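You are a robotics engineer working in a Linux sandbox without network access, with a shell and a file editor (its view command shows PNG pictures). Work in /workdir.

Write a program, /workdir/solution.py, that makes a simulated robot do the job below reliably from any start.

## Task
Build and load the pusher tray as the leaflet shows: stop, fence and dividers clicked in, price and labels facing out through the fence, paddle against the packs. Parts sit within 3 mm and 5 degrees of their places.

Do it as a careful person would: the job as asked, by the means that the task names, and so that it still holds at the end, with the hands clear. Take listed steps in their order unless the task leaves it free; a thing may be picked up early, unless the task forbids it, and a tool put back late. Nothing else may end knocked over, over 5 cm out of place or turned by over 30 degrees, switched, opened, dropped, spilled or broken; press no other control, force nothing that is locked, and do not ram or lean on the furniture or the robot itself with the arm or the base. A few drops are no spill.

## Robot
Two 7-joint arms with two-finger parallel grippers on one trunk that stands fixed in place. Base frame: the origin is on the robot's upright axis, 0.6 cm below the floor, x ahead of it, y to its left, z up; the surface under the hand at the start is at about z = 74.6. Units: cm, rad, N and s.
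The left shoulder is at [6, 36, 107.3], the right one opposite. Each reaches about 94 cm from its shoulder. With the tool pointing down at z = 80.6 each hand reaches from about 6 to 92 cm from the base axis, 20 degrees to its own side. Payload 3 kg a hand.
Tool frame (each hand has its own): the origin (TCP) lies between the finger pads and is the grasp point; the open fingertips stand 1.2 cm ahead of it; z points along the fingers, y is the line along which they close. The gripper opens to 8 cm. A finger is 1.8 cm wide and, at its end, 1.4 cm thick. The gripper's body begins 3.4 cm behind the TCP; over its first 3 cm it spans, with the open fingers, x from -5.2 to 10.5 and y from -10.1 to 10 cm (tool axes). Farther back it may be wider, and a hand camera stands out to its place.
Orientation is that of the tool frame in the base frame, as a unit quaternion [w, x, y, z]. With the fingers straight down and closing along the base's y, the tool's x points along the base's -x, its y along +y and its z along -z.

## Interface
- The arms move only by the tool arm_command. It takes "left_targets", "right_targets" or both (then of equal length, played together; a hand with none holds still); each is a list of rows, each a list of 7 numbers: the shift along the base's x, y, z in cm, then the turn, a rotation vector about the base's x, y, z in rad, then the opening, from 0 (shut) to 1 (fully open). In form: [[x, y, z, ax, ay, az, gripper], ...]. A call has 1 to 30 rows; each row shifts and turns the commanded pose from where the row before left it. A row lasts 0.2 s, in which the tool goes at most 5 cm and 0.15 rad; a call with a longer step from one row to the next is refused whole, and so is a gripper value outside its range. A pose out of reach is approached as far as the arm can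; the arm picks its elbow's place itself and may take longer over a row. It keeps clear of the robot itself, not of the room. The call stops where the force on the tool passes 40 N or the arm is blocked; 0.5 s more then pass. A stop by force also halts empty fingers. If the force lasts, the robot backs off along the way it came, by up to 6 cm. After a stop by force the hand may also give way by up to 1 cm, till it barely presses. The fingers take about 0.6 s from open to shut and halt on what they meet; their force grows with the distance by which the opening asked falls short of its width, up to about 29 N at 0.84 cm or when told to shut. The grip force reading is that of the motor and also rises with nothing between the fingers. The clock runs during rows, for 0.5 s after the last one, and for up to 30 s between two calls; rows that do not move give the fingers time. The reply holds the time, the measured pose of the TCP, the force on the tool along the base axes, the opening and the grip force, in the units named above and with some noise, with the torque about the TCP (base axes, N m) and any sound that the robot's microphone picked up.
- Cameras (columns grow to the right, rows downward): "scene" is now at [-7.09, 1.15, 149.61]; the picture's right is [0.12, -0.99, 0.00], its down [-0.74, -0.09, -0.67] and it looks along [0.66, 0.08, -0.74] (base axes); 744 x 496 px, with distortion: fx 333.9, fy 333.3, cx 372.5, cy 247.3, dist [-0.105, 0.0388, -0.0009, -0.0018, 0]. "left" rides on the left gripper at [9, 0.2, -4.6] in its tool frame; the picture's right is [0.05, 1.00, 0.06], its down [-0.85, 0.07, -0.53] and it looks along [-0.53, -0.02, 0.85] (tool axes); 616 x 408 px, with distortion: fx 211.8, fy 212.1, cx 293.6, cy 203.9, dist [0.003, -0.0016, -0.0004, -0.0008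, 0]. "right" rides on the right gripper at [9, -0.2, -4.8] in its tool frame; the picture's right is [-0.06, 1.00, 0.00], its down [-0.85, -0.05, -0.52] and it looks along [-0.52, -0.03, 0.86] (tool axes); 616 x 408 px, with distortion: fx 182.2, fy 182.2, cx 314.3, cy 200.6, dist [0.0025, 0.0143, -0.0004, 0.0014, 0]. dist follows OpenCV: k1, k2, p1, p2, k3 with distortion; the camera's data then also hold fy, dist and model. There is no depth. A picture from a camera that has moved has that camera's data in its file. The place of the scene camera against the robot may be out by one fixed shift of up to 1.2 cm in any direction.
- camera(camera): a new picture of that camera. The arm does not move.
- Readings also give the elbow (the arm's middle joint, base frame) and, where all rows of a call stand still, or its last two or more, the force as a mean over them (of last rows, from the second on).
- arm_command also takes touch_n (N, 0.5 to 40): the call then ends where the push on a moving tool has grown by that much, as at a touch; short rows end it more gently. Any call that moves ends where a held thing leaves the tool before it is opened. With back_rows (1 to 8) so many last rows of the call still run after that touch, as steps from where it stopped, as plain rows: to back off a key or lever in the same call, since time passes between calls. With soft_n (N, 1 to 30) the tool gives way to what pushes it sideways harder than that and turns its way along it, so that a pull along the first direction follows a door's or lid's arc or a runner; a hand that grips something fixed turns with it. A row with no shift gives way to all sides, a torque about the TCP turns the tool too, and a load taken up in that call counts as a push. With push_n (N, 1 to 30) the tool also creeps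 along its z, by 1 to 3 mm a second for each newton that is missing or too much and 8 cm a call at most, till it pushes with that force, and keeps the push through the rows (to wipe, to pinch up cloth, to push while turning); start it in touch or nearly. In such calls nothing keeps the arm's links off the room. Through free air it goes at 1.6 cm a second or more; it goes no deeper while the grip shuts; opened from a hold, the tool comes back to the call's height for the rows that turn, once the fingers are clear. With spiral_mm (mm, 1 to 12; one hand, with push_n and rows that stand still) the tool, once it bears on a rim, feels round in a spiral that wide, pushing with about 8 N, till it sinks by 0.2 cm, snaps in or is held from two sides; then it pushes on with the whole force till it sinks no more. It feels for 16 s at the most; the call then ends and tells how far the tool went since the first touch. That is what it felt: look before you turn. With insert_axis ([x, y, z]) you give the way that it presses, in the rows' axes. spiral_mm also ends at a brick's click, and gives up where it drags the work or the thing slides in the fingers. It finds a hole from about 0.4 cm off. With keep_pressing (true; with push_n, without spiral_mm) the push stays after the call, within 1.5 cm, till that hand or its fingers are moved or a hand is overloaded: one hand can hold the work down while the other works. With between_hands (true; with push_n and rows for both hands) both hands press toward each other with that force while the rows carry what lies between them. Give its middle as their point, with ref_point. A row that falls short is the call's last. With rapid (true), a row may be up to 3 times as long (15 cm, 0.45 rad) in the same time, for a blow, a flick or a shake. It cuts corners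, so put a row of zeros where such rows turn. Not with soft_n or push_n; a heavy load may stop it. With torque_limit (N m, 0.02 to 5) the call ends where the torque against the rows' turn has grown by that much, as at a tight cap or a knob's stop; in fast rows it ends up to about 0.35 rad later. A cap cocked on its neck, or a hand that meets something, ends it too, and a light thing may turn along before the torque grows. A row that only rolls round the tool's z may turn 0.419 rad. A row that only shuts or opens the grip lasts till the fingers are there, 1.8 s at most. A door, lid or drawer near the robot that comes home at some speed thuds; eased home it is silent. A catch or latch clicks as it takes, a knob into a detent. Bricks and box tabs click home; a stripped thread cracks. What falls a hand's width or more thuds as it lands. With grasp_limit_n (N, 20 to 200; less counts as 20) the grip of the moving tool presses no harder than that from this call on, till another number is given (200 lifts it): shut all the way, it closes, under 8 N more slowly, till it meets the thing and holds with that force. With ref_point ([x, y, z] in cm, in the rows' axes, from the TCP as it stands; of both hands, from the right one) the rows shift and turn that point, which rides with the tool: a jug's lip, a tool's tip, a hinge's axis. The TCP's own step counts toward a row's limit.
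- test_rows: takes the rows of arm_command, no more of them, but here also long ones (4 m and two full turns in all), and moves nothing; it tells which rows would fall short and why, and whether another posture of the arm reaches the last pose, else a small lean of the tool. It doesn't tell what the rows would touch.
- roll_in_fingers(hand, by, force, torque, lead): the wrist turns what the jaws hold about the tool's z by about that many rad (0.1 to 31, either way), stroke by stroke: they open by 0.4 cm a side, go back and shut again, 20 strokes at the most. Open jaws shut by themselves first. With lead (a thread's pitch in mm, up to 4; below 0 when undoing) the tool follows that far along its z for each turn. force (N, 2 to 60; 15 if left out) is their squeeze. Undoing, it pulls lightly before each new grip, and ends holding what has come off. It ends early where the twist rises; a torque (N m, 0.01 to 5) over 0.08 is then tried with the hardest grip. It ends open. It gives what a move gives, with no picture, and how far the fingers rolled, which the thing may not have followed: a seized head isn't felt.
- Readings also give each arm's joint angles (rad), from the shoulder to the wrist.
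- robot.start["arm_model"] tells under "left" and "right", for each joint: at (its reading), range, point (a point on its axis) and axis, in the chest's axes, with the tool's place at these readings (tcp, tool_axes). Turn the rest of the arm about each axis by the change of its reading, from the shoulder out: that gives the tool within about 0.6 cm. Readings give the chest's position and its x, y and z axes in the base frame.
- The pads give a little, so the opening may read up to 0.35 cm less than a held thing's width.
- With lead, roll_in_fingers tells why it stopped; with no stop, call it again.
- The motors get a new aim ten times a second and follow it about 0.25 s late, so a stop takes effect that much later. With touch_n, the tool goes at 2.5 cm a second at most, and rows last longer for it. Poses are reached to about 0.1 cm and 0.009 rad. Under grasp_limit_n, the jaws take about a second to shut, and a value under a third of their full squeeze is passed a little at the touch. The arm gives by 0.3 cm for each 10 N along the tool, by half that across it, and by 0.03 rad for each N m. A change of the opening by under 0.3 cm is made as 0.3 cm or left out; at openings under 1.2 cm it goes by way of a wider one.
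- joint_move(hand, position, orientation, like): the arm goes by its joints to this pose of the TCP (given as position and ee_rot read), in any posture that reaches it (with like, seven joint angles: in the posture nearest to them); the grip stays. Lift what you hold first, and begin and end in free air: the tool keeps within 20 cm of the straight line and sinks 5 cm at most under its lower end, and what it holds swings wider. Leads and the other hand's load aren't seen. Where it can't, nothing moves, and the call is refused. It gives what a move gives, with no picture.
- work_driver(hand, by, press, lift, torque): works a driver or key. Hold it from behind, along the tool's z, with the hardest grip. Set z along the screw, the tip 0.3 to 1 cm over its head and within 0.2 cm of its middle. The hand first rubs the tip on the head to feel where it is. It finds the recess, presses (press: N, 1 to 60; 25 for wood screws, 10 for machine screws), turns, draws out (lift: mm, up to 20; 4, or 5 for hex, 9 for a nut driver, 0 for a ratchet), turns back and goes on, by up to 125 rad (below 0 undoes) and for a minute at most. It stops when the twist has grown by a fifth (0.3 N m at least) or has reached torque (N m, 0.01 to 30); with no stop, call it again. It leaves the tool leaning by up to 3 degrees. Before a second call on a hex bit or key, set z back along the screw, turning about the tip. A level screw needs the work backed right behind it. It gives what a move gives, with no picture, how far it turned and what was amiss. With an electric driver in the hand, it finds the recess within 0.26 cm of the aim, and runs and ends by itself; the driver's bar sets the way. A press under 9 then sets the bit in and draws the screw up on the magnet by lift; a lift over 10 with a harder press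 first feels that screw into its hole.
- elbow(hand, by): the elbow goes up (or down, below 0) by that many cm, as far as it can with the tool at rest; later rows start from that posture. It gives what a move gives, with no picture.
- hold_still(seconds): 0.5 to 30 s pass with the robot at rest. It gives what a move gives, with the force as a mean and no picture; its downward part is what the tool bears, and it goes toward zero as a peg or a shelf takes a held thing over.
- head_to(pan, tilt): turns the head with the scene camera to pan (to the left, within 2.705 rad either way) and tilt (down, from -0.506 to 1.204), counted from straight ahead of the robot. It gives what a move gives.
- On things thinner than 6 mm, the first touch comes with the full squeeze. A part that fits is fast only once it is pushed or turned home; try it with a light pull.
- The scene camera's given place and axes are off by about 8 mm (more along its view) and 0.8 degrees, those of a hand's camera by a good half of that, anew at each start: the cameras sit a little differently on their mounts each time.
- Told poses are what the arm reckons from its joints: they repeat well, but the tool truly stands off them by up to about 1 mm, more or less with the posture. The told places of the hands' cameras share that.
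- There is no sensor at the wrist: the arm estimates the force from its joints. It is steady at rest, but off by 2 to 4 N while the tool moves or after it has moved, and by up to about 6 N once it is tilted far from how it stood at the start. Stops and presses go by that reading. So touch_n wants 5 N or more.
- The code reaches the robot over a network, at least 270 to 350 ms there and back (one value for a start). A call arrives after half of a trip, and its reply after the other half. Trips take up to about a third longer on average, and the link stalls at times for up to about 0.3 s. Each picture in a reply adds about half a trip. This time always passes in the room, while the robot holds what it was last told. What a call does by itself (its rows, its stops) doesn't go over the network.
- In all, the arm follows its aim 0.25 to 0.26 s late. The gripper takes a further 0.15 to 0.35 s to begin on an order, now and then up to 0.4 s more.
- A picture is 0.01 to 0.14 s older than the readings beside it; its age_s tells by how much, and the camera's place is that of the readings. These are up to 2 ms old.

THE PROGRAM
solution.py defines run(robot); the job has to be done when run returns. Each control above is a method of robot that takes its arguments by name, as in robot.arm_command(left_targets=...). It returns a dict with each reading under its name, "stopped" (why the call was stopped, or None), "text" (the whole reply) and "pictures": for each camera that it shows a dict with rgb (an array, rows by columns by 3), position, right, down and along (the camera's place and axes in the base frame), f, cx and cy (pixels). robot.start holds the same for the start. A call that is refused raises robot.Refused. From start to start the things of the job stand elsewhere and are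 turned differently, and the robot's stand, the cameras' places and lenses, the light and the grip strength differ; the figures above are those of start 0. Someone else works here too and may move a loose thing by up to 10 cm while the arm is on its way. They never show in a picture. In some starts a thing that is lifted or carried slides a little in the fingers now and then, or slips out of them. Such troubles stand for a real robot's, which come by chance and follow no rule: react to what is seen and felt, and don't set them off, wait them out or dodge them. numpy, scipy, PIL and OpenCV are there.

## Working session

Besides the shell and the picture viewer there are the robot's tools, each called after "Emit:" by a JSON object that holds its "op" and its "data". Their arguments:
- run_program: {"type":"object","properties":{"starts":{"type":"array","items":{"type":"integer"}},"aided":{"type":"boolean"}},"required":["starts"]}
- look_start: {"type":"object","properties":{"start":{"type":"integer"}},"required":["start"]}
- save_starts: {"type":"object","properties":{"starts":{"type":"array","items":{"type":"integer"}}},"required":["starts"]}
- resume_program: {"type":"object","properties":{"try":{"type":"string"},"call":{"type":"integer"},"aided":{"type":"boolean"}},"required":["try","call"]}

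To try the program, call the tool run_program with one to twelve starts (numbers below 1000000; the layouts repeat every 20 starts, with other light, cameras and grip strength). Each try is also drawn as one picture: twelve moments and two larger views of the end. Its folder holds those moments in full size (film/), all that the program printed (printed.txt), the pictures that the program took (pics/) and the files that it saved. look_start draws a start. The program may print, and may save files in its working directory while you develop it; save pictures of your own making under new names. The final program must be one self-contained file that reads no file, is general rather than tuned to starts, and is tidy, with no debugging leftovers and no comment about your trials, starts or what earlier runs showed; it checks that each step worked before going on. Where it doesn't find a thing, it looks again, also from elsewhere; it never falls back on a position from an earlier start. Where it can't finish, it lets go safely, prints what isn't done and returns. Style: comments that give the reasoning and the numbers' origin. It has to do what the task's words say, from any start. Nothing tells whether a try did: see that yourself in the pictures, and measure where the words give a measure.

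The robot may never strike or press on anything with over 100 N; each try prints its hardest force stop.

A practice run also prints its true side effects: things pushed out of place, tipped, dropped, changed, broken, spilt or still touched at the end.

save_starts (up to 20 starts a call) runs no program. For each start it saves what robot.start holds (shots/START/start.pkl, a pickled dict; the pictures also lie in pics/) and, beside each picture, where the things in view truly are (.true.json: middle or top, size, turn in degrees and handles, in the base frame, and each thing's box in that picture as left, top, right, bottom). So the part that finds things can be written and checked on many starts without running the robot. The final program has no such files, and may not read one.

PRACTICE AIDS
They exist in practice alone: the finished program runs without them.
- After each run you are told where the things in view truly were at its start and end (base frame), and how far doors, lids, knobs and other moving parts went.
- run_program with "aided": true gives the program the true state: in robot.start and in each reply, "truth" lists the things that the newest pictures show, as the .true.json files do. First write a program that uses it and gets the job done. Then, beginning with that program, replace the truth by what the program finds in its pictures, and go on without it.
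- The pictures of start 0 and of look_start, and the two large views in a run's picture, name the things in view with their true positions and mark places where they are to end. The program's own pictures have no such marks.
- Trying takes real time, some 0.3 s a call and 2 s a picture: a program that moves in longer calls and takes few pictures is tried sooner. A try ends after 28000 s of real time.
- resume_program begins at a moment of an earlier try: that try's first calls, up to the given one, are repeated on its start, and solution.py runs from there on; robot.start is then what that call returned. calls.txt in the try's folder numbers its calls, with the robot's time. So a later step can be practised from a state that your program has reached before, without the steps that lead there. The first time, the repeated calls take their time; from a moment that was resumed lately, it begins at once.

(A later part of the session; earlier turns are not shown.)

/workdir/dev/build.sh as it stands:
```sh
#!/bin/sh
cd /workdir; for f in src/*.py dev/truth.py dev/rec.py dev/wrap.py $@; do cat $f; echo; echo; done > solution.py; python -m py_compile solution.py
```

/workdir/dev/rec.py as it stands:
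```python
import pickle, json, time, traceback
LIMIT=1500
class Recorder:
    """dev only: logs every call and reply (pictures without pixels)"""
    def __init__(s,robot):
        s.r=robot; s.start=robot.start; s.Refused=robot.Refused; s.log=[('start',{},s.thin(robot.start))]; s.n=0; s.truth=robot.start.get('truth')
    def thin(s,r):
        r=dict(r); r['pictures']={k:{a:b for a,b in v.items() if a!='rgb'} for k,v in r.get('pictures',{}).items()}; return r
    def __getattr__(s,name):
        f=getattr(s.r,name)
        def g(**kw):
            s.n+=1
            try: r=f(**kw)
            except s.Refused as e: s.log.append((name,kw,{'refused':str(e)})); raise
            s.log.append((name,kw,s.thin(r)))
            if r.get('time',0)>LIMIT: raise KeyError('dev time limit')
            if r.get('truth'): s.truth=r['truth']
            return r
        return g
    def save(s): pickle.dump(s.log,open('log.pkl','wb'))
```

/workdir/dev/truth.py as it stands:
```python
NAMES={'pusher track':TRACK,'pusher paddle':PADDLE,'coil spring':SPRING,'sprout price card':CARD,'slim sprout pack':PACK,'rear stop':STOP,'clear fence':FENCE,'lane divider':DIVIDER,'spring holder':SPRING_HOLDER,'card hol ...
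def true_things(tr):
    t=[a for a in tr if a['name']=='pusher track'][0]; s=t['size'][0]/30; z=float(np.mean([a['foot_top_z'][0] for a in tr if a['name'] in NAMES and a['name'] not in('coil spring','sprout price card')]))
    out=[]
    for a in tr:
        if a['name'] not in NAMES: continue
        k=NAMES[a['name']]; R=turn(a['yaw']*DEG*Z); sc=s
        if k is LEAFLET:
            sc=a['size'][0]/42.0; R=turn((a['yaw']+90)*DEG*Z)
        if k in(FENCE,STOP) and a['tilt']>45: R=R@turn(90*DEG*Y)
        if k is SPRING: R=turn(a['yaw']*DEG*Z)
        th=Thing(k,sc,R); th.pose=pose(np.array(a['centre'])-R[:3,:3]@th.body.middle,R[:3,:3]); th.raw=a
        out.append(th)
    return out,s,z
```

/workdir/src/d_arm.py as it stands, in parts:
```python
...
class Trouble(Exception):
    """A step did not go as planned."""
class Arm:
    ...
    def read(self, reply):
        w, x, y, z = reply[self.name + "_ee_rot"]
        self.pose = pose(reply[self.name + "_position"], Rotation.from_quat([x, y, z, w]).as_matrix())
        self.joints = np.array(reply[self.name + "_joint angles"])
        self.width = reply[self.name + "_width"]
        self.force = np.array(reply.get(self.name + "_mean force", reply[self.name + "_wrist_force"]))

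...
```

```bash
cd /workdir && cat src/c_vision.py
```

```text
# ---------------------------------------------------------------------------------------------
# Seeing. A thing is first found by its colour and outline, then measured by its edges.
# ---------------------------------------------------------------------------------------------


def ramp(value, none, full):
    return np.clip((value - none) / (full - none), 0, 1)


# A colour is a list of tests on the logarithms of red, green and blue, the table's grey being
# zero: (weights, the value that fails, the value that passes). The first test also tells the
# inside of an outline from the outside.
COLOURS = {
    "red": [((1, -1, 0), 0.3, 0.6), ((1, -1.5, 0.5), 0.15, 0.35)],
    "yellow": [((0, 1, -1), 0.35, 0.65), ((1, -1, 0), 0, 0.1), ((1, -1.5, 0.5), 0.35, 0.15)],
    "green": [((-1, 1, 0), 0.12, 0.32), ((0, 1, -1), -0.05, 0.1)],
    "blue": [((-1, 0, 1), 0.2, 0.45), ((0, -1, 1), 0.05, 0.2)],
    "dark": [((0, -1, 0), 0.2, 0.5), ((-1, 0, 0), 0.2, 0.5), ((-1, 1, 0), 0.4, 0.2)],
    "clear": [((-1, 0, 1), 0, 0.1), ((-1, 0, 1), 0.35, 0.2), ((0, 1, -1), 0.08, 0.02)],
    "leaves": [((-1, 2, -1), 0.03, 0.17), ((1, -1, 0), 0.08, 0.03), ((1, -0.2, -0.8), 0.0, 0.05)],
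    "print": [((-1, 0, 0), 0.1, 0.7)],
}


def tint(weights, rgb):
    return np.log(np.maximum(rgb, 0) + 0.04) @ np.float32(weights)


def sample(image, pixels, how=cv2.INTER_LINEAR):
    """Values of an image at pixels given in an array of any shape; zero outside the image."""
    pixels = np.asarray(pixels, np.float32)
    values = cv2.remap(image, pixels.reshape(len(pixels), -1, 2), None, how)
    return values.reshape(pixels.shape[:-1] + image.shape[2:])


class Camera:
    """A lens, and how its true pose differs from the told one."""

    def __init__(self, name, picture):
        self.name, self.error = name, np.eye(4)
        self.size = np.array(picture["rgb"].shape[1::-1])
        self.focal = np.array([picture["f"], picture.get("fy", picture["f"])])
        self.centre = np.array([picture["cx"], picture["cy"]])
        self.distortion = np.array(picture.get("dist", np.zeros(5)), float)
        # The ray through every fourth pixel.
        pixels = np.stack(np.meshgrid(*[np.arange(1.5, n, 4) for n in self.size]), axis=-1)
        flat = cv2.undistortPointsIter(((pixels - self.centre) / self.focal).reshape(-1, 1, 2), np.eye(3),
                                       self.distortion, None, None, (cv2.TERM_CRITERIA_COUNT, 30, 0))
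        self.rays = unit(np.dstack([flat.reshape(pixels.shape), np.ones(pixels.shape[:2])]))
        self.widest = (flat ** 2).sum(axis=-1).max()

    def project(self, points):
        x, y = np.moveaxis(points[..., :2] / np.maximum(points[..., 2:], 1e-2), -1, 0)
        k1, k2, p1, p2, k3 = self.distortion
        r = np.minimum(x * x + y * y, self.widest)      # beyond the corners the polynomial folds back
        gain = 1 + r * (k1 + r * (k2 + r * k3)) + 2 * np.clip(p1 * y + p2 * x, -0.1, 0.1)
        return np.stack([x * gain + p2 * r, y * gain + p1 * r], axis=-1) * self.focal + self.centre


def told_pose(picture):
    axes = np.transpose([picture["right"], picture["down"], picture["along"]])
    return pose(picture["position"], Rotation.from_matrix(axes).as_matrix())


class View:
    """A picture, balanced to the table's grey, with the robot's own parts masked."""

    def __init__(self, camera, picture, balls, table_points):
        self.camera, self.told = camera, told_pose(picture)
        self.error = np.eye(4)      # of this one picture's pose, on top of the camera's
        rays = camera.rays @ self.pose[:3, :3].T
        # How far the camera sees along each ray before it meets the robot.
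        depth = np.full(rays.shape[:2], 999.0)
        for centres, radii in balls:
            towards = centres - self.pose[:3, 3]
            far = np.linalg.norm(towards, axis=1)
            shows = (far > radii + 0.35) & (towards @ self.pose[:3, 2] > 2.5)
            meets = rays @ towards[shows].T > np.sqrt((far ** 2 - (radii + 0.35) ** 2)[shows])
            depth = np.minimum(depth, np.where(meets, (far - radii)[shows], 999).min(axis=2, initial=999))
        self.depth = cv2.resize(np.float32(depth), tuple(camera.size), interpolation=cv2.INTER_NEAREST)
        self.depth[:3] = self.depth[-3:] = self.depth[:, :3] = self.depth[:, -3:] = 0
        self.free = np.float32(self.depth > 900)
        rgb = cv2.GaussianBlur(np.float32(picture["rgb"]), (0, 0), 0.6)
        shown = table_points[self.sees(table_points)]
        greys = sample(rgb, self.project(shown)) if len(shown) > 50 else rgb[::8, ::8].reshape(-1, 3)
        light = greys.mean(axis=1, keepdims=True) + 1
        lit = light[:, 0] >= 0.7 * np.percentile(light, 70)
        self.rgb = rgb / (np.median(greys[lit] / light[lit], axis=0) * np.median(light[lit]))
        self.maps = {}

    @property
    def pose(self):
        return self.told @ self.camera.error @ self.error

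    @property
    def eye(self):
        return self.pose[:3, 3]

    def project(self, points):
        return self.camera.project(carry(inverse(self.pose), points))

    def sees(self, points, things=()):
        """Which of the points lie in the picture, hidden neither by the robot nor by these things."""
        seen = sample(self.depth, self.project(points), cv2.INTER_NEAREST) > np.linalg.norm(points - self.eye, axis=1)
        for thing in things:
            towards = thing.middle - self.eye
            beside = np.linalg.norm(np.cross(unit(points - self.eye), towards), axis=-1)
            near = seen & (beside < thing.body.radius + 0.5)
            if near.any():
                back = inverse(thing.pose)
                seen[near] = ~thing.body.hides(carry(back, self.eye), carry(back, points[near]), 0.15)
        return seen

    def map_of(self, colour):
        """How much, from 0 to 1, each pixel is of that colour."""
        if colour not in self.maps:
            rgb = cv2.GaussianBlur(self.rgb, (0, 0), 0.8)
            self.maps[colour] = np.min([ramp(tint(w, rgb), none, full) for w, none, full in COLOURS[colour]], axis=0)
            if colour == "leaves":      # they are mottled, unlike floor and paper of the same tint
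                light = tint(Y, self.rgb)
                mottle = cv2.GaussianBlur(np.minimum(abs(light - cv2.medianBlur(light, 5)), 0.06), (0, 0), 2.5)
                self.maps[colour] *= ramp(mottle, 0.008, 0.02)
        return self.maps[colour]

    def uncovered(self, things):
        """Where neither the robot nor these things are; the flat track hides nothing."""
        covered = self.outline([thing for thing in things if thing.kind is not TRACK])
        return self.free * (1 - cv2.dilate(covered, np.ones((5, 5))))

    def outline(self, things):
        """1 where the things lie in the picture, else 0."""
        mask = np.zeros_like(self.free)
        for thing in things:
            for solid in thing.look.solids:
                points = carry(inverse(self.pose) @ thing.pose, solid.corners)
                if thing.look.radius > 10:      # the lens bends long edges, and may even be beside them
                    points = np.linspace(points, points[:, None], 7).reshape(-1, 3)
                points = points[unit(points)[:, 2] > 0.2]
                if len(points):
                    fill(mask, self.camera.project(points), 1)
        return mask


def fill(image, pixels, value):
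    hull = cv2.convexHull(np.int32(np.round(np.clip(pixels, -3000, 3000) * 16)))
    cv2.fillConvexPoly(image, hull, value, cv2.LINE_8, 4)


class Edges:
    """The edges of a thing that a view should show, and where it does show them."""

    def __init__(self, view, thing, others, reach):
        look, eye = thing.look, carry(inverse(thing.pose), view.eye)
        points = carry(thing.pose, look.points)
        facing = (np.einsum("nfk,nk->nf", look.faces, eye - look.points) > 0).sum(axis=1)
        shows = (facing > 0) & ~look.hides(eye, look.points, -0.01)
        shows &= view.sees(points, [t for t in others if t is not thing])
        self.points = points = points[shows]
        self.miss = self.weight = self.blur = np.zeros(0)
        if len(points) < 2:
            return
        pixels = view.project(points)
        along = unit(view.project(points + 0.01 * look.along[shows] @ thing.pose[:3, :3].T) - pixels)
        outward = view.project(points + 0.01 * look.faces[shows].sum(axis=1) @ thing.pose[:3, :3].T) - pixels
        across = along[:, ::-1] * [-1, 1]
        across *= np.where((across * outward).sum(axis=1, keepdims=True) < 0, -1, 1)
        contour = facing[shows] == 1
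        outer = contour & (sample(view.outline([thing]), pixels + 3 * across) < 0.5)
        # Inner edges are easily mistaken: take them only from close by, and not hard by another.
        number = look.edge[shows]
        crowded = ((cdist(pixels, pixels) < 3) & (number[:, None] != number)).any(axis=1)
        sharp = np.einsum("nk,nk->n", *look.faces[shows].transpose(1, 0, 2)) < 0.5
        used = outer | (reach <= 5) & (contour | sharp & ~crowded)

        steps = np.arange(-reach - 2.5, reach + 2.6, 0.5)
        strip = (pixels[:, None, None] + across[:, None, None] * steps[:, None, None]
                 + along[:, None, None] * np.arange(-3, 3.1, 1.5)[:, None])
        profile = sample(view.rgb, strip, cv2.INTER_CUBIC).mean(axis=2)
        slope = np.linalg.norm(profile[:, 5:-3] - profile[:, 3:-5], axis=2)
        before, peak, after = slope[:, :-2], slope[:, 1:-1], slope[:, 2:]
        far = np.linalg.norm(points - view.eye, axis=1, keepdims=True)
        trust = (peak >= before) * (peak > after) * (sample(view.depth, strip[:, 5:-5, 2], cv2.INTER_NEAREST) > far) * 1.0
        if thing.kind.plain:
            weights, _, full = COLOURS[thing.kind.colour][0]
            like = tint(weights, profile[outer]) / full
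            trust[outer] *= ramp(like[:, :-10] - like[:, 10:], 0.1, 0.4)
        steps = steps[5:-5]
        best = np.arange(len(points)), (trust * np.sqrt(peak) * np.exp(-(steps / reach) ** 2)).argmax(axis=1)
        curve = np.minimum(before[best] - 2 * peak[best] + after[best], -1e-9)
        self.miss = (steps[best[1]] + 0.25 * (before[best] - after[best]) / curve)[used]
        self.weight = (trust[best] * ramp(peak[best], 0.004, 0.03))[used]
        self.points = points[used]
        # How many pixels each point moves across its edge for a shift of 1 cm along x, y and z.
        self.lever = np.transpose([((view.project(points + 0.01 * axis) - pixels) * across).sum(axis=1) * 100
                                   for axis in (X, Y, Z)])[used]
        # From close by, the half millimetre by which a part differs from its model outweighs a pixel.
        self.blur = np.hypot(0.9, 0.06 * np.linalg.norm(self.lever, axis=1))

    def effect(self, pivot):
        """The same for a shift, a turn about the pivot and a growth from it."""
        arm = self.points - pivot
        return np.c_[self.lever, np.cross(arm, self.lever), (arm * self.lever).sum(axis=1)]


def spread(shifts, turns, growth=0.0, frame=np.eye(4)):
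    """How far a pose may be off: shifts along, and turns about, a frame's axes."""
    return block_diag(frame[:3, :3] * shifts, frame[:3, :3] * turns, growth)


ON_TABLE = spread((1, 1, 0.03), (0.003, 0.003, 0.3))
ANYHOW = spread(1, 0.2)
CAMERA_SPREAD = np.array([0.5, 0.5, 0.8, 0.01, 0.01, 0.01])     # as the robot's description gives them
VIEW_SPREAD = np.array([0.03, 0.03, 0.03, 0.001, 0.001, 0.001])


def fit(spreads, views, others=(), reaches=(7, 4, 3, 2, 2), cameras=()):
    """Move the things (the keys of spreads) till their edges lie on those in the views.

    The pose of each view may give a little, and so may the mounts of the cameras named. Each round
    seeks edges within so many pixels as reaches says. Each thing is left with its support, the
    share of its edges that were found, and its doubt, the covariance of its pose.
    """
    things = list(spreads)
    slots, size = {}, 0
    for owner in [*things, *views, *cameras]:
        slots[owner] = slice(size, size + (spreads[owner].shape[1] if owner in spreads else 6))
        size = slots[owner].stop
    for view in views:
        view.error = np.eye(4)
    total = np.zeros(size)
    for reach in reaches:
        found = {(v, t): Edges(v, t, [*others, *things], reach) for v in views for t in things}
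        rows = [np.zeros((0, size))]
        for (view, thing), edges in found.items():
            rows.append(np.zeros((len(edges.miss), size)))
            if len(edges.miss):
                rows[-1][:, slots[thing]] = edges.effect(thing.pose[:3, 3]) @ spreads[thing]
                of_eye = -edges.effect(view.eye) @ spread(1, 1, frame=view.pose)[:, :6]
                rows[-1][:, slots[view]] = of_eye * VIEW_SPREAD
                if view.camera in cameras:
                    rows[-1][:, slots[view.camera]] = of_eye * CAMERA_SPREAD
        J = np.vstack(rows)
        miss, weight, blur = np.hstack([[edges.miss, edges.weight, edges.blur] for edges in found.values()])
        step = np.zeros(size)
        for tolerance in reach * np.array([0.8, 0.6, 0.45, 0.35, 0.3, 0.3, 0.3]):
            weighted = J.T * (weight * (2 / reach / blur / (1 + ((miss - J @ step) / (tolerance * blur)) ** 2)) ** 2)
            doubt = np.linalg.inv(weighted @ J + np.eye(size))
            step = doubt @ (weighted @ miss - total)
        total += step
        for thing in things:
            change = spreads[thing] @ step[slots[thing]]
            thing.pose = stepped(thing.pose, change)
            if change[6]:
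                thing.resize(thing.scale * (1 + change[6]))
        for owner in [*views, *cameras]:
            change = step[slots[owner]] * (VIEW_SPREAD if owner in views else CAMERA_SPREAD)
            owner.error = owner.error @ stepped(np.eye(4), change)
    owners = np.repeat([things.index(t) for _, t in found], [len(edges.miss) for edges in found.values()])
    hits = weight * np.exp(-((miss - J @ step) / (0.8 * blur)) ** 2)
    for number, thing in enumerate(things):
        thing.support = hits[owners == number].sum() / ((owners == number).sum() + 10)
        thing.doubt = spreads[thing] @ doubt[slots[thing], slots[thing]] @ spreads[thing].T


def match(thing, poses, offsets, views, others):
    """How well, from 0 to 1, the thing's colour is where it should be, for each pose and offset.

    It is the overlap of the views' colour maps with drawings of the thing; colour just outside
    the drawing counts against it, and what the robot or another thing covers does not count.
    """
    common, total = np.zeros((2, len(poses), len(offsets)))
    corners = np.vstack([carry(T, thing.body.corners) for T in poses])
    middle = corners.mean(axis=0)
    for view in views:
        pixels = view.project(corners)
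        zoom = np.clip(8 * thing.body.radius, 40, 100) / np.ptp(pixels, axis=0).max()
        moves = (view.project(middle + offsets) - view.project(middle)) * zoom
        border, size = int(abs(moves).max()) + 2, np.int32(np.ptp(pixels, axis=0) * zoom) + 8
        if border > 200:
            continue
        corner = pixels.min(axis=0) - 3 / zoom
        counts = view.uncovered(others)
        counts, shown = [cv2.warpAffine(image, np.c_[zoom * np.eye(2), border - zoom * corner], size + 2 * border)
                         for image in (counts, counts * view.map_of(thing.kind.colour))]

        def overlap(image, drawing):
            return sample(cv2.matchTemplate(image, drawing, cv2.TM_CCORR), border + moves)

        for number, T in enumerate(poses):
            # Drawn three times as large, since a polygon's rim pixels all count as inside.
            drawing = np.zeros(3 * size[::-1], np.float32)
            for hull, shade, normal in thing.kind.paint:
                points = carry(T, hull * thing.scale)
                if (view.eye - points[0]) @ T[:3, :3] @ normal >= 0:
                    fill(drawing, 3 * zoom * (view.project(points) - corner) + 1, max(shade, 0.01))
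            drawing = cv2.resize(drawing, size, interpolation=cv2.INTER_AREA)
            around = cv2.dilate(np.float32(drawing > 0), np.ones((7, 7)))
            common[number] += 2 * overlap(shown, drawing)
            total[number] += overlap(counts, drawing ** 2) + overlap(shown ** 2, around)
    return common / (total + 20)


def agreement(thing, views, others):
    return match(thing, [thing.pose], np.zeros((1, 3)), views, others).item()


def facing(thing, views, others):
    """From 1, if the thing's mark is where it should be, to -1, if it is turned round; 0 if that doesn't show."""
    mark, contrasts = thing.kind.mark, []
    for view in views if mark else ():
        patches = [carry(thing.pose @ thing.sized(T), mark.patch * thing.scale) for T in (np.eye(4), mark.flip)]
        shown = view.sees(patches[0], others) & view.sees(patches[1], others)
        if shown.mean() > 0.5 and abs(unit(view.eye - thing.middle) @ thing.pose[:3, :3] @ mark.normal) > 0.45:
            tints = [np.median(tint(mark.weights, sample(view.rgb, view.project(patch[shown])))) for patch in patches]
            contrasts.append((tints[0] - tints[1]) / mark.contrast)
    return np.clip(np.median(contrasts), -1, 1) if contrasts else 0


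def grid(centre, half_x, half_y, step):
    x, y = np.meshgrid(*[np.arange(-half, half + step / 2, step) for half in (half_x, half_y)], indexing="ij")
    return np.stack([x, y, 0 * x], axis=-1) + centre


def likely_spots(thing, height, area, views, others, count=4):
    """The places in an area (a grid on the table) where the views agree on the thing's colour."""
    points = area.reshape(-1, 3) + height * Z
    colour, seen = np.zeros((2, len(points)))
    for view in views:
        pixels = view.project(points)
        counts = sample(view.uncovered(others), pixels) * unit(view.eye - points)[:, 2] ** 2
        colour += counts * sample(view.map_of(thing.kind.colour), pixels)
        seen += counts
    step = np.linalg.norm(area[1, 0] - area[0, 0])
    heat = cv2.GaussianBlur((colour / (seen + 0.2)).reshape(area.shape[:2]), (0, 0), thing.kind.blot / step)
    # The floor and the neighbouring tables are coloured too, but run on for longer than any part.
    line = np.ones((1, int((2 * thing.body.radius + 8) / step) | 1))
    heat = np.minimum(*[cv2.morphologyEx(heat, cv2.MORPH_TOPHAT, way) for way in (line, line.T)]).ravel()
    least = 0.35 * heat.max()
    while count and heat.max() > least:
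        spot = points[heat.argmax()]
        yield spot - height * Z
        heat[np.linalg.norm(points - spot, axis=1) < 4 * thing.kind.blot] = 0
        count -= 1


def best_views(point, views, count=5):
    """The views that show a point largest."""
    showing = [view for view in views if view.sees(point + box(1.5, 1.5, 0)).any()]
    return sorted(showing, key=lambda v: np.linalg.norm(v.eye - point) / v.camera.focal[0] ** 0.5)[:count]


def guesses(thing, rests, spot, views, others, count=3):
    """The likeliest poses of a thing that rests near a spot on the table."""
    turns = 4 * int(2 + 1.8 * min(thing.body.radius, 12))
    poses = [thing.resting(rest, spot, 2 * np.pi * k / turns) for rest in rests for k in range(turns)]
    within = 1 + 0.6 * thing.body.radius
    offsets = grid(0, within, within, 0.3).reshape(-1, 3)
    scores = match(thing, poses, offsets, views, others).reshape(len(rests), turns, -1)
    found, least = [], max(0.8 * scores.max(), 0.2)
    while len(found) < count and scores.max() > least:
        rest, k, best = np.unravel_index(scores.argmax(), scores.shape)
        T = pose(offsets[best]) @ poses[rest * turns + k]
        if all(np.dot(thing.moved(T).off(old), (1, 5)) > 1 for old in found):
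            found.append(T)
        alike = (k + np.arange(-(turns // 14), turns // 14 + 1)) % turns
        scores[rest][np.ix_(alike, np.linalg.norm(offsets - offsets[best], axis=1) < 0.4 * within)] = 0
    return found


def tumbled(thing, views, others):
    """A copy of the thing, tilted and shifted step by step toward the best match of its colour."""
    best = thing.pose
    for step in (1, 1, 0.6, 0.6, 0.3, 0.15):
        about = pose(carry(best, thing.body.middle))
        poses = [about @ turn(v * step * min(0.35, 2.5 / thing.body.radius)) @ inverse(about) @ best
                 for v in box(*[(-1, 0, 1)] * 3)]
        offsets = lattice(1, 1, 1) * 2.5 * step
        number, offset = np.unravel_index(match(thing, poses, offsets, views, others).argmax(), (27, len(offsets)))
        best = pose(offsets[offset]) @ poses[number]
    return thing.moved(best)


def measure(thing, views, others, freedom=ON_TABLE, reaches=(8, 5, 3, 2, 2)):
    """A copy of the thing fitted to the views, with a merit: about the mean of edge support and colour match."""
    thing, others = thing.moved(thing.pose), [other for other in others if other is not thing]
    fit({thing: freedom}, views, others, reaches)
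    if facing(thing, views, others) < -0.2:
        thing.pose = thing.pose @ thing.sized(thing.kind.mark.flip)
        fit({thing: freedom}, views, others, reaches)
    thing.merit = (thing.support + agreement(thing, views, others)) / 2
    if thing.kind.mark:
        thing.merit += 0.1 * (facing(thing, views, others) - 0.5)
    return thing


def find(thing, rests, area, views, others, freedom=ON_TABLE):
    """Copies of the thing at the places in the area where the views show the like of it, best first."""
    height = carry(thing.sized(rests[0]), thing.body.middle)[2]
    others = [other for other in others if other is not thing]
    candidates = []
    for spot in likely_spots(thing, height, area, views, others):
        near = best_views(spot + height * Z, views)
        candidates += [measure(thing.moved(T), near, others, freedom) for T in guesses(thing, rests, spot, near, others)]
    return ranked(candidates)


def ranked(candidates):
    return sorted(candidates, key=lambda candidate: -candidate.merit)
```

```bash
cd /workdir && cat dev/lib.py; cat tmp/t7.py; ls runs | tail -20; du -sh runs; df -h /workdir | tail -1
```

```text
# dev helpers: load the sources, truth -> things
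import glob,json,pickle,sys,time,os
for _f in sorted(glob.glob('/workdir/src/*.py')): exec(compile(open(_f).read(),_f,'exec'))
exec(open('/workdir/dev/truth.py').read())
np.set_printoptions(precision=2,suppress=True,linewidth=170)
def load_run(d):
    """-> arms, cams, views (each with .call,.state), log"""
    log=pickle.load(open(d+'/log.pkl','rb'))
    class R: start=log[0][2]
    arms=[Arm(R,n,None) for n in('left','right')]
    files=[f for f in sorted(glob.glob(d+'/pics/*.png'),key=lambda f:int(os.path.basename(f).split('_')[0])) if not os.path.basename(f).startswith('000')]
    pts=np.array([(x,y,74.2) for x in range(40,86,2) for y in range(-44,45,2)],float)
    cams={}; views=[]
    for i,(name,kw,r) in enumerate(log):
        if 'left_position' in r: [a.read(r) for a in arms]
        if name=='camera':
            c=kw['camera']; f=files.pop(0); p=dict(r['pictures'][c],rgb=cv2.imread(f)[...,::-1])
            if c not in cams: cams[c]=Camera(c,p)
            v=View(cams[c],p,[(b[0][0],b[1]) for b in(a.balls(a.pose,a.joints,a.width) for a in arms)],pts); v.f=f; v.call=i; v.truth=r.get('truth'); v.tools=[a.pose for a in arms]; views.append(v)
    return arms,cams,views,log
def layout(n):
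    T={}
    for f in glob.glob(f'/workdir/shots/{n%20}/pics/*.true.json'):
        for a in json.load(open(f))['things']: T[(a['name'],tuple(a['centre']))]=a
    return true_things(list(T.values()))
def crop(v,things,size=300,pad=14,gam=.7,dots=True):
    P=np.vstack([carry(t.pose,t.look.points[~t.look.hides(carry(inverse(t.pose),v.eye),t.look.points,-.01)]) for t in things]); u=v.project(P)
    u0=v.project(carry(things[0].pose,things[0].body.corners)); u0=np.clip(u0,0,v.camera.size)
    m=(u0.min(0)+u0.max(0))/2; k=size/((u0.max(0)-u0.min(0)).max()+2*pad)*(1 if v.camera.name=='scene' else -1)
    im=cv2.warpAffine(v.rgb[...,::-1],np.array([[k,0,size/2-k*m[0]],[0,k,size/2-k*m[1]]]),(size,size),flags=cv2.INTER_CUBIC); im=(255*np.clip(im*.6,0,1)**gam).astype(np.uint8)
    if dots:
        for q in u: cv2.circle(im,tuple(np.round(np.clip(size/2+(q-m)*k,-9,999)).astype(int).tolist()),1 if size>350 else 0,(255,0,255),-1)
    return im
def sheet(ims,c,out='/workdir/tmp/m.png'):
    ims=list(ims)
    while len(ims)%c: ims.append(ims[0]*0)
    cv2.imwrite(out,np.vstack([np.hstack(ims[i:i+c]) for i in range(0,len(ims),c)]))
SURVEYS=sorted(glob.glob('/workdir/runs/00[78]_*'))
def start_of(d): return int(d.rstrip('/').split('start')[-1])
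def calibrated(d):
    arms,cams,views,log=load_run(d); e,p,s=pickle.load(open('/workdir/tmp/cal.pkl','rb'))[d]
    for c in cams: cams[c].error=e[c]
    return views,Thing(TRACK,s,p)
def note(*a): pass
KINDS={k.name:k for k in globals().copy().values() if isinstance(k,Kind)}
class Replay:
    """rebuild room/eyes of a run at a call number"""
    def __init__(s,d):
        s.d=d=glob.glob('/workdir/runs/'+d.replace(':','_start'))[0] if not os.path.isdir(d) else d
        s.log=pickle.load(open(d+'/log.pkl','rb')); s.states=pickle.load(open(d+'/states.pkl','rb'))
        s.calls=[l for l in s.log if l[0]!='test_rows']
        fs=[f for f in sorted(glob.glob(d+'/pics/*.png'),key=lambda f:int(os.path.basename(f).split('_')[0])) if not os.path.basename(f).startswith('000_')]
        s.files=dict(zip([i for i,l in enumerate(s.calls) if l[0]=='camera'],fs))
        s.start=dict(s.log[0][2]); s.start['pictures']={n:dict(p,rgb=cv2.imread(f'{d}/pics/000_{n}.png')[...,::-1]) for n,p in s.start['pictures'].items()}
        s.job=Job(s); s.room,s.eyes=s.job.room,s.job.eyes
    def camera(s,camera):
        return {'pictures':{camera:dict(s.calls[s.n][2]['pictures'][camera],rgb=cv2.imread(s.files[s.n])[...,::-1])}}
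    def arms_at(s,n):
        r=[l[2] for l in s.calls[:n+1] if 'left_position' in l[2]][-1]
        for a in s.room.arms: a.read(r); a.aim=a.pose; a.opening=a.width
    def at(s,n,after=False,st=None):
        st=(st or next((x for x in s.states if x[1]>=n+after),s.states[-1]))[4]; R=s.room
        R.things=[Thing(KINDS[k],sc,p) for k,sc,p,b in st['things']]
        for t,x in zip(R.things,st['things']): t.base=None if x[3] is None else R.things[x[3]]
        R.table,R.footing,R.unseen=st['table'],st['footing'],st['unseen']
        for k,e in st['cams'].items(): s.eyes.cameras[k].error=e
        s.arms_at(n)
        for a,(l,h,g,aim,o) in zip(R.arms,st['arms']):
            a.load=None if l is None else R.things[l]; a.hold=h; a.gripped=g
            if a.load: R.move(a.load,a.pose@h)
        s.job.seats={R.things[i]:v for i,v in st['seats'].items()}
        return R
    def view(s,n):
        s.n=n; s.arms_at(n); c=s.calls[n][1]['camera']
        v=s.eyes.picture(None if c=='scene' else s.room.arms[c=='right']); v.truth=s.calls[n][2].get('truth'); return v
def edge_crop(v,t,others,size=300,reach=3,pad=14):
    """dots: green found, red not"""
    e=Edges(v,t,others,reach); u0=np.clip(v.project(carry(t.pose,t.body.corners)),0,v.camera.size)
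    m=(u0.min(0)+u0.max(0))/2; k=size/((u0.max(0)-u0.min(0)).max()+2*pad)*(1 if v.camera.name=='scene' else -1)
    im=crop(v,[t],size,pad,dots=False)
    if len(e.miss):
        for q,mi,w in zip(v.project(e.points),e.miss,e.weight): cv2.circle(im,tuple(np.round(np.clip(size/2+(q-m)*k,-9,999)).astype(int).tolist()),1,(0,255,0) if w*np.exp(-(mi/.8)**2)>.4 else (255,0,255),-1)
    return im
def survey_views(r):
    end=[x[1] for x in r.states if x[2]=='survey']; end=end[0] if end else len(r.calls)-1
    R=r.at(end,st=next((x for x in r.states if x[2]=='survey'),None)); ns=[n for n in range(end+1) if r.calls[n][0]=='camera' and r.calls[n][1]['camera']!='scene']
    vs=[r.view(n) for n in ns]
    for v,n in zip(vs,ns): v.n=n
    T={}
    for v in vs:
        for a in v.truth or []: T[(a['name'],tuple(np.round(np.array(a['centre'])/2)))]=a
    return R,vs,(true_things(list(T.values()))[0] if T else None)
def any_survey(d):
    """views, track, true things"""
    if not os.path.exists(d+'/states.pkl'):
        vs,tr=calibrated(d); T={}
        for v in vs:
            for a in v.truth or []: T[(a['name'],tuple(np.round(np.array(a['centre'])/2)))]=a
        return [v for v in vs if v.camera.name!='scene'],tr,true_things(list(T.values()))[0]
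    R,vs,tr=survey_views(Replay(d)); return vs[:16],R.track,tr
ALL=SURVEYS+sorted(glob.glob('/workdir/runs/01[1-9]_*'))
def pmap(f,xs):
    from multiprocessing import Pool
    cv2.setNumThreads(0)
    with Pool(2) as p: yield from p.imap(f,xs)
exec(open('/workdir/dev/lib.py').read())
from multiprocessing import Pool
PACK_SEATS=[shift(x,0,LANE_FLOOR)@FACING_OUT for x in (-10.85,-6.08,-1.3)]
def one(n):
    class R: start=pickle.load(open(f'/workdir/shots/{n}/start.pkl','rb'))
    arms=[Arm(R,a,None) for a in('left','right')]
    for a in arms: a.shunned=[]
    things,s,z=layout(n); room=Room(arms,z); room.things=things; room.unseen=0
    tr=room.of_kind(TRACK)[0]
    if not room.of_kind(LEAFLET): things.append(Thing(LEAFLET,1,pose(tr.pose[:3,3]+21*X)))
    room.footing=np.vstack([carry(t.pose,t.body.corners) for t in things]); room.footing[:,2]=z
    room.of_kind(CARD)[0].base=room.of_kind(CARD_HOLDER)[0]
    out='%2d s%.2f'%(n,s); t0=time.time()
    pk=room.of_kind(PACK); dv=room.of_kind(DIVIDER); loose=list(pk); one=lambda k:room.of_kind(k)[0]
    for th,seat,after in [(one(PADDLE),PADDLE_ENTRY,PADDLE_SEAT),(one(SPRING),PADDLE_SEAT@SPRING_IN_PADDLE,None),(one(FENCE),FENCE_SEAT,None),(one(STOP),STOP_SEAT,None),(one(CARD),CARD_SEAT,None),(dv[0],DIVIDER_SEATS[0],None),(dv[1],DIVIDER_SEATS[1],None),(pk[0],PACK_SEATS[0],None),(pk[1],PACK_SEATS[2],None),(pk[2],shift(z=1.9)@PACK_SEATS[1],PACK_SEATS[1])]:
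        out+=' '+th.kind.name[-6:][:3]+':'
        for i in range(7):
            try:
                m=plan(room,th,[tr.pose@tr.sized(seat)@w for w in th.kind.ways],0,[p for p in loose if p is not th])
                if m.blockers:
                    b=m.blockers[0]; pl=room.resting_places(b); m=plan(room,b,pl,[room.crowding(b,T) for T in pl]); b.pose=m.place; out+='[%s%.0f]'%(m.arm.name[0],plan.cost[0]); continue
            except Trouble:
                out+='FAIL'
                if th.kind is not CARD: break
                m=plan(room,th.base,*handing_places(room,th,tr.pose@tr.sized(seat)),loose); room.move(th.base,m.place); out+='<%s%.0f %d>'%(m.arm.name[0],plan.cost[0],len(m.blockers)); continue
            ln=[np.degrees(np.arccos(np.clip(-T[2,2],-1,1))) for T in(th.pose@m.grasp,m.place@inverse(m.hold))]
            out+=m.arm.name[0].upper()+'%.0f'%plan.cost[0]+('(%.0f,%.0f)'%tuple(ln) if max(ln)>8 else '')+('~%.0f'%(apart(m.grasp,inverse(m.hold))[1]/DEG) if th.kind is CARD else ''); th.pose=m.place
            if m.final: break
        if th in loose: loose.remove(th)
        th.pose=tr.pose@tr.sized(seat if after is None else after)
    return out+' %.0fs'%(time.time()-t0)
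cv2.setNumThreads(0)
with Pool(2) as p:
    for o in p.imap(one,[int(a) for a in sys.argv[1:]] or range(20)): print(o)
011_start1
011_start2
011_start4
011_start5
011_start7
012_start0
012_start10
012_start2
012_start3
012_start4
012_start5
012_start6
012_start7
012_start8
012_start9
013_start4
013_start8
014_start2
014_start3
014_start4
889M	runs
/dev/vda        252G  2.4G   79G   3% /
```

```bash
cd /workdir && python - <<'E'
s=open('tmp/t7.py').read()
s=s.replace("                if m.blockers:","                if not m: raise Trouble()\n                if m.blockers:")
open('tmp/t7.py','w').write(s)
E
OMP_NUM_THREADS=1 python tmp/t7.py; sed -i 's/^LIMIT=.*/LIMIT=2200/' dev/rec.py; sh dev/build.sh
```

```text
 0 s0.98 pad:R0 spr:R2 fen:R11(25,65)R3(60,30) sto:R9R4(30,60) e c:L1~0 ivi:R1 ivi:R1 pac:L0 pac:L0 pac:L1(10,10) 7s
 1 s0.97 pad:R0 spr:L2 fen:L10(50,40)R2(50,40) sto:R4(45,45) e c:R1~0 ivi:L1 ivi:L1 pac:L0 pac:L0 pac:L1 3s
 2 s0.98 pad:L0 spr:R2 fen:R14(20,70)R4(70,20) sto:R12(15,15)R5(55,35) e c:R1~0 ivi:L1 ivi:L1 pac:L0 pac:L0 pac:L1 17s
 3 s1.07 pad:R1(10,10) spr:L5(45,45) fen:R15R10(35,55)R3(70,20) sto:R7(45,45)R1 e c:FAIL<l3 0>R1~0 ivi:R1 ivi:R1(10,10) pac:L2(35,35) pac:L0 pac:R1 24s
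 4 s1.07 pad:L1 spr:L2 fen:R11(25,65)R4(70,20) sto:R12R7(50,40)R1(10,10) e c:L1~0 ivi:R1 ivi:L1 pac:L0 pac:L0 pac:R1 12s
 5 s1.02 pad:R0 spr:R4(35,35) fen:L11(35,55)L3(45,45) sto:R3(20,70) e c:[r0]R4(30,30)~0 ivi:R1 ivi:L1 pac:R0 pac:R0 pac:L1 14s
 6 s1.07 pad:R0 spr:[l0]L1 fen:R9(35,55)R2(60,30) sto:R3(50,40) e c:[r0]R1~0 ivi:L1 ivi:R1(15,15) pac:R0 pac:L0 pac:L1 11s
 7 s1.03 pad:R0 spr:L2 fen:R10(35,55)R3(70,20) sto:R7(20,70) e c:L1~0 ivi:L1 ivi:L1 pac:L0 pac:R0 pac:L1 7s
 8 s0.94 pad:L0 spr:L2 fen:R10(30,60)L3(30,60) sto:R9L3(35,55) e c:L1~0 ivi:R1 ivi:L2(15,15) pac:L0 pac:L0 pac:L1 10s
 9 s1.06 pad:L0 spr:L2 fen:R10(45,45)L3(70,20) sto:R7(30,60)L1 e c:[l1]L1~0 ivi:R1 ivi:R1 pac:L0 pac:R0 pac:R1 10s
10 s0.95 pad:L0 spr:R7(55,55) fen:L10(50,40)L3(50,40) sto:R9(25,65)L1 e c:L1~0 ivi:L1 ivi:R1 pac:R0 pac:L0 pac:L1 11s
11 s1.04 pad:L0 spr:L1 fen:R11(25,65)R3(55,35) sto:R11R6(35,55) e c:R1~0 ivi:R1 ivi:L1 pac:L0 pac:L0 pac:L1 9s
12 s0.99 pad:R0 spr:R2 fen:R12(50,40)L5(55,35) sto:R6(20,70) e c:L6(21,20)~5 ivi:L1 ivi:R1(10,10) pac:L0 pac:L0 pac:L1 9s
13 s0.94 pad:L0 spr:L3 fen:R12(50,40)L5(45,45) sto:L13(35,35)R4(35,55) e c:L1~0 ivi:R1(10,10) ivi:L1 pac:L0 pac:L0 pac:R1 6s
14 s1.04 pad:L0 spr:R3(15,15) fen:R11(30,60)L3(45,45) sto:R6(45,45) e c:L15(25,20)~15 ivi:L1 ivi:L1 pac:L0 pac:R0 pac:L1 10s
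15 s1.06 pad:L0 spr:L2 fen:L9(35,55)L2(45,45) sto:R4(50,40) e c:L1~0 ivi:R1 ivi:L1 pac:R0 pac:L2(20,20) pac:L1 7s
16 s0.99 pad:L0 spr:R2 fen:R11(25,65)R4(70,20) sto:[r0]R4(50,40) e c:L1~0 ivi:L1(10,10) ivi:R1(10,10) pac:R0 pac:R0 pac:L1 10s
17 s0.96 pad:L5(15,15)R0 spr:[r0]R2 fen:L11(45,45)R3(55,35) sto:R9(25,65)R1 e c:R1~0 ivi:R1 ivi:R1 pac:R0 pac:L1(20,20) pac:L2(25,25) 12s
18 s1.00 pad:R0 spr:[l9]R2 fen:R9(35,55)R2(65,25) sto:L15(15,15)R9(50,40)R2(25,25) e c:FAIL<l9 1>R1~0 ivi:R1(10,10) ivi:R1 pac:L3(40,40) pac:R0 pac:L3(25,25) 14s
19 s1.05 pad:R0 spr:R2(10,10) fen:R15(35,55)[l0]R2(70,20) sto:R3(50,40) e c:R1~0 ivi:L1 ivi:L1 pac:L0 pac:L0 pac:L1 9s
```

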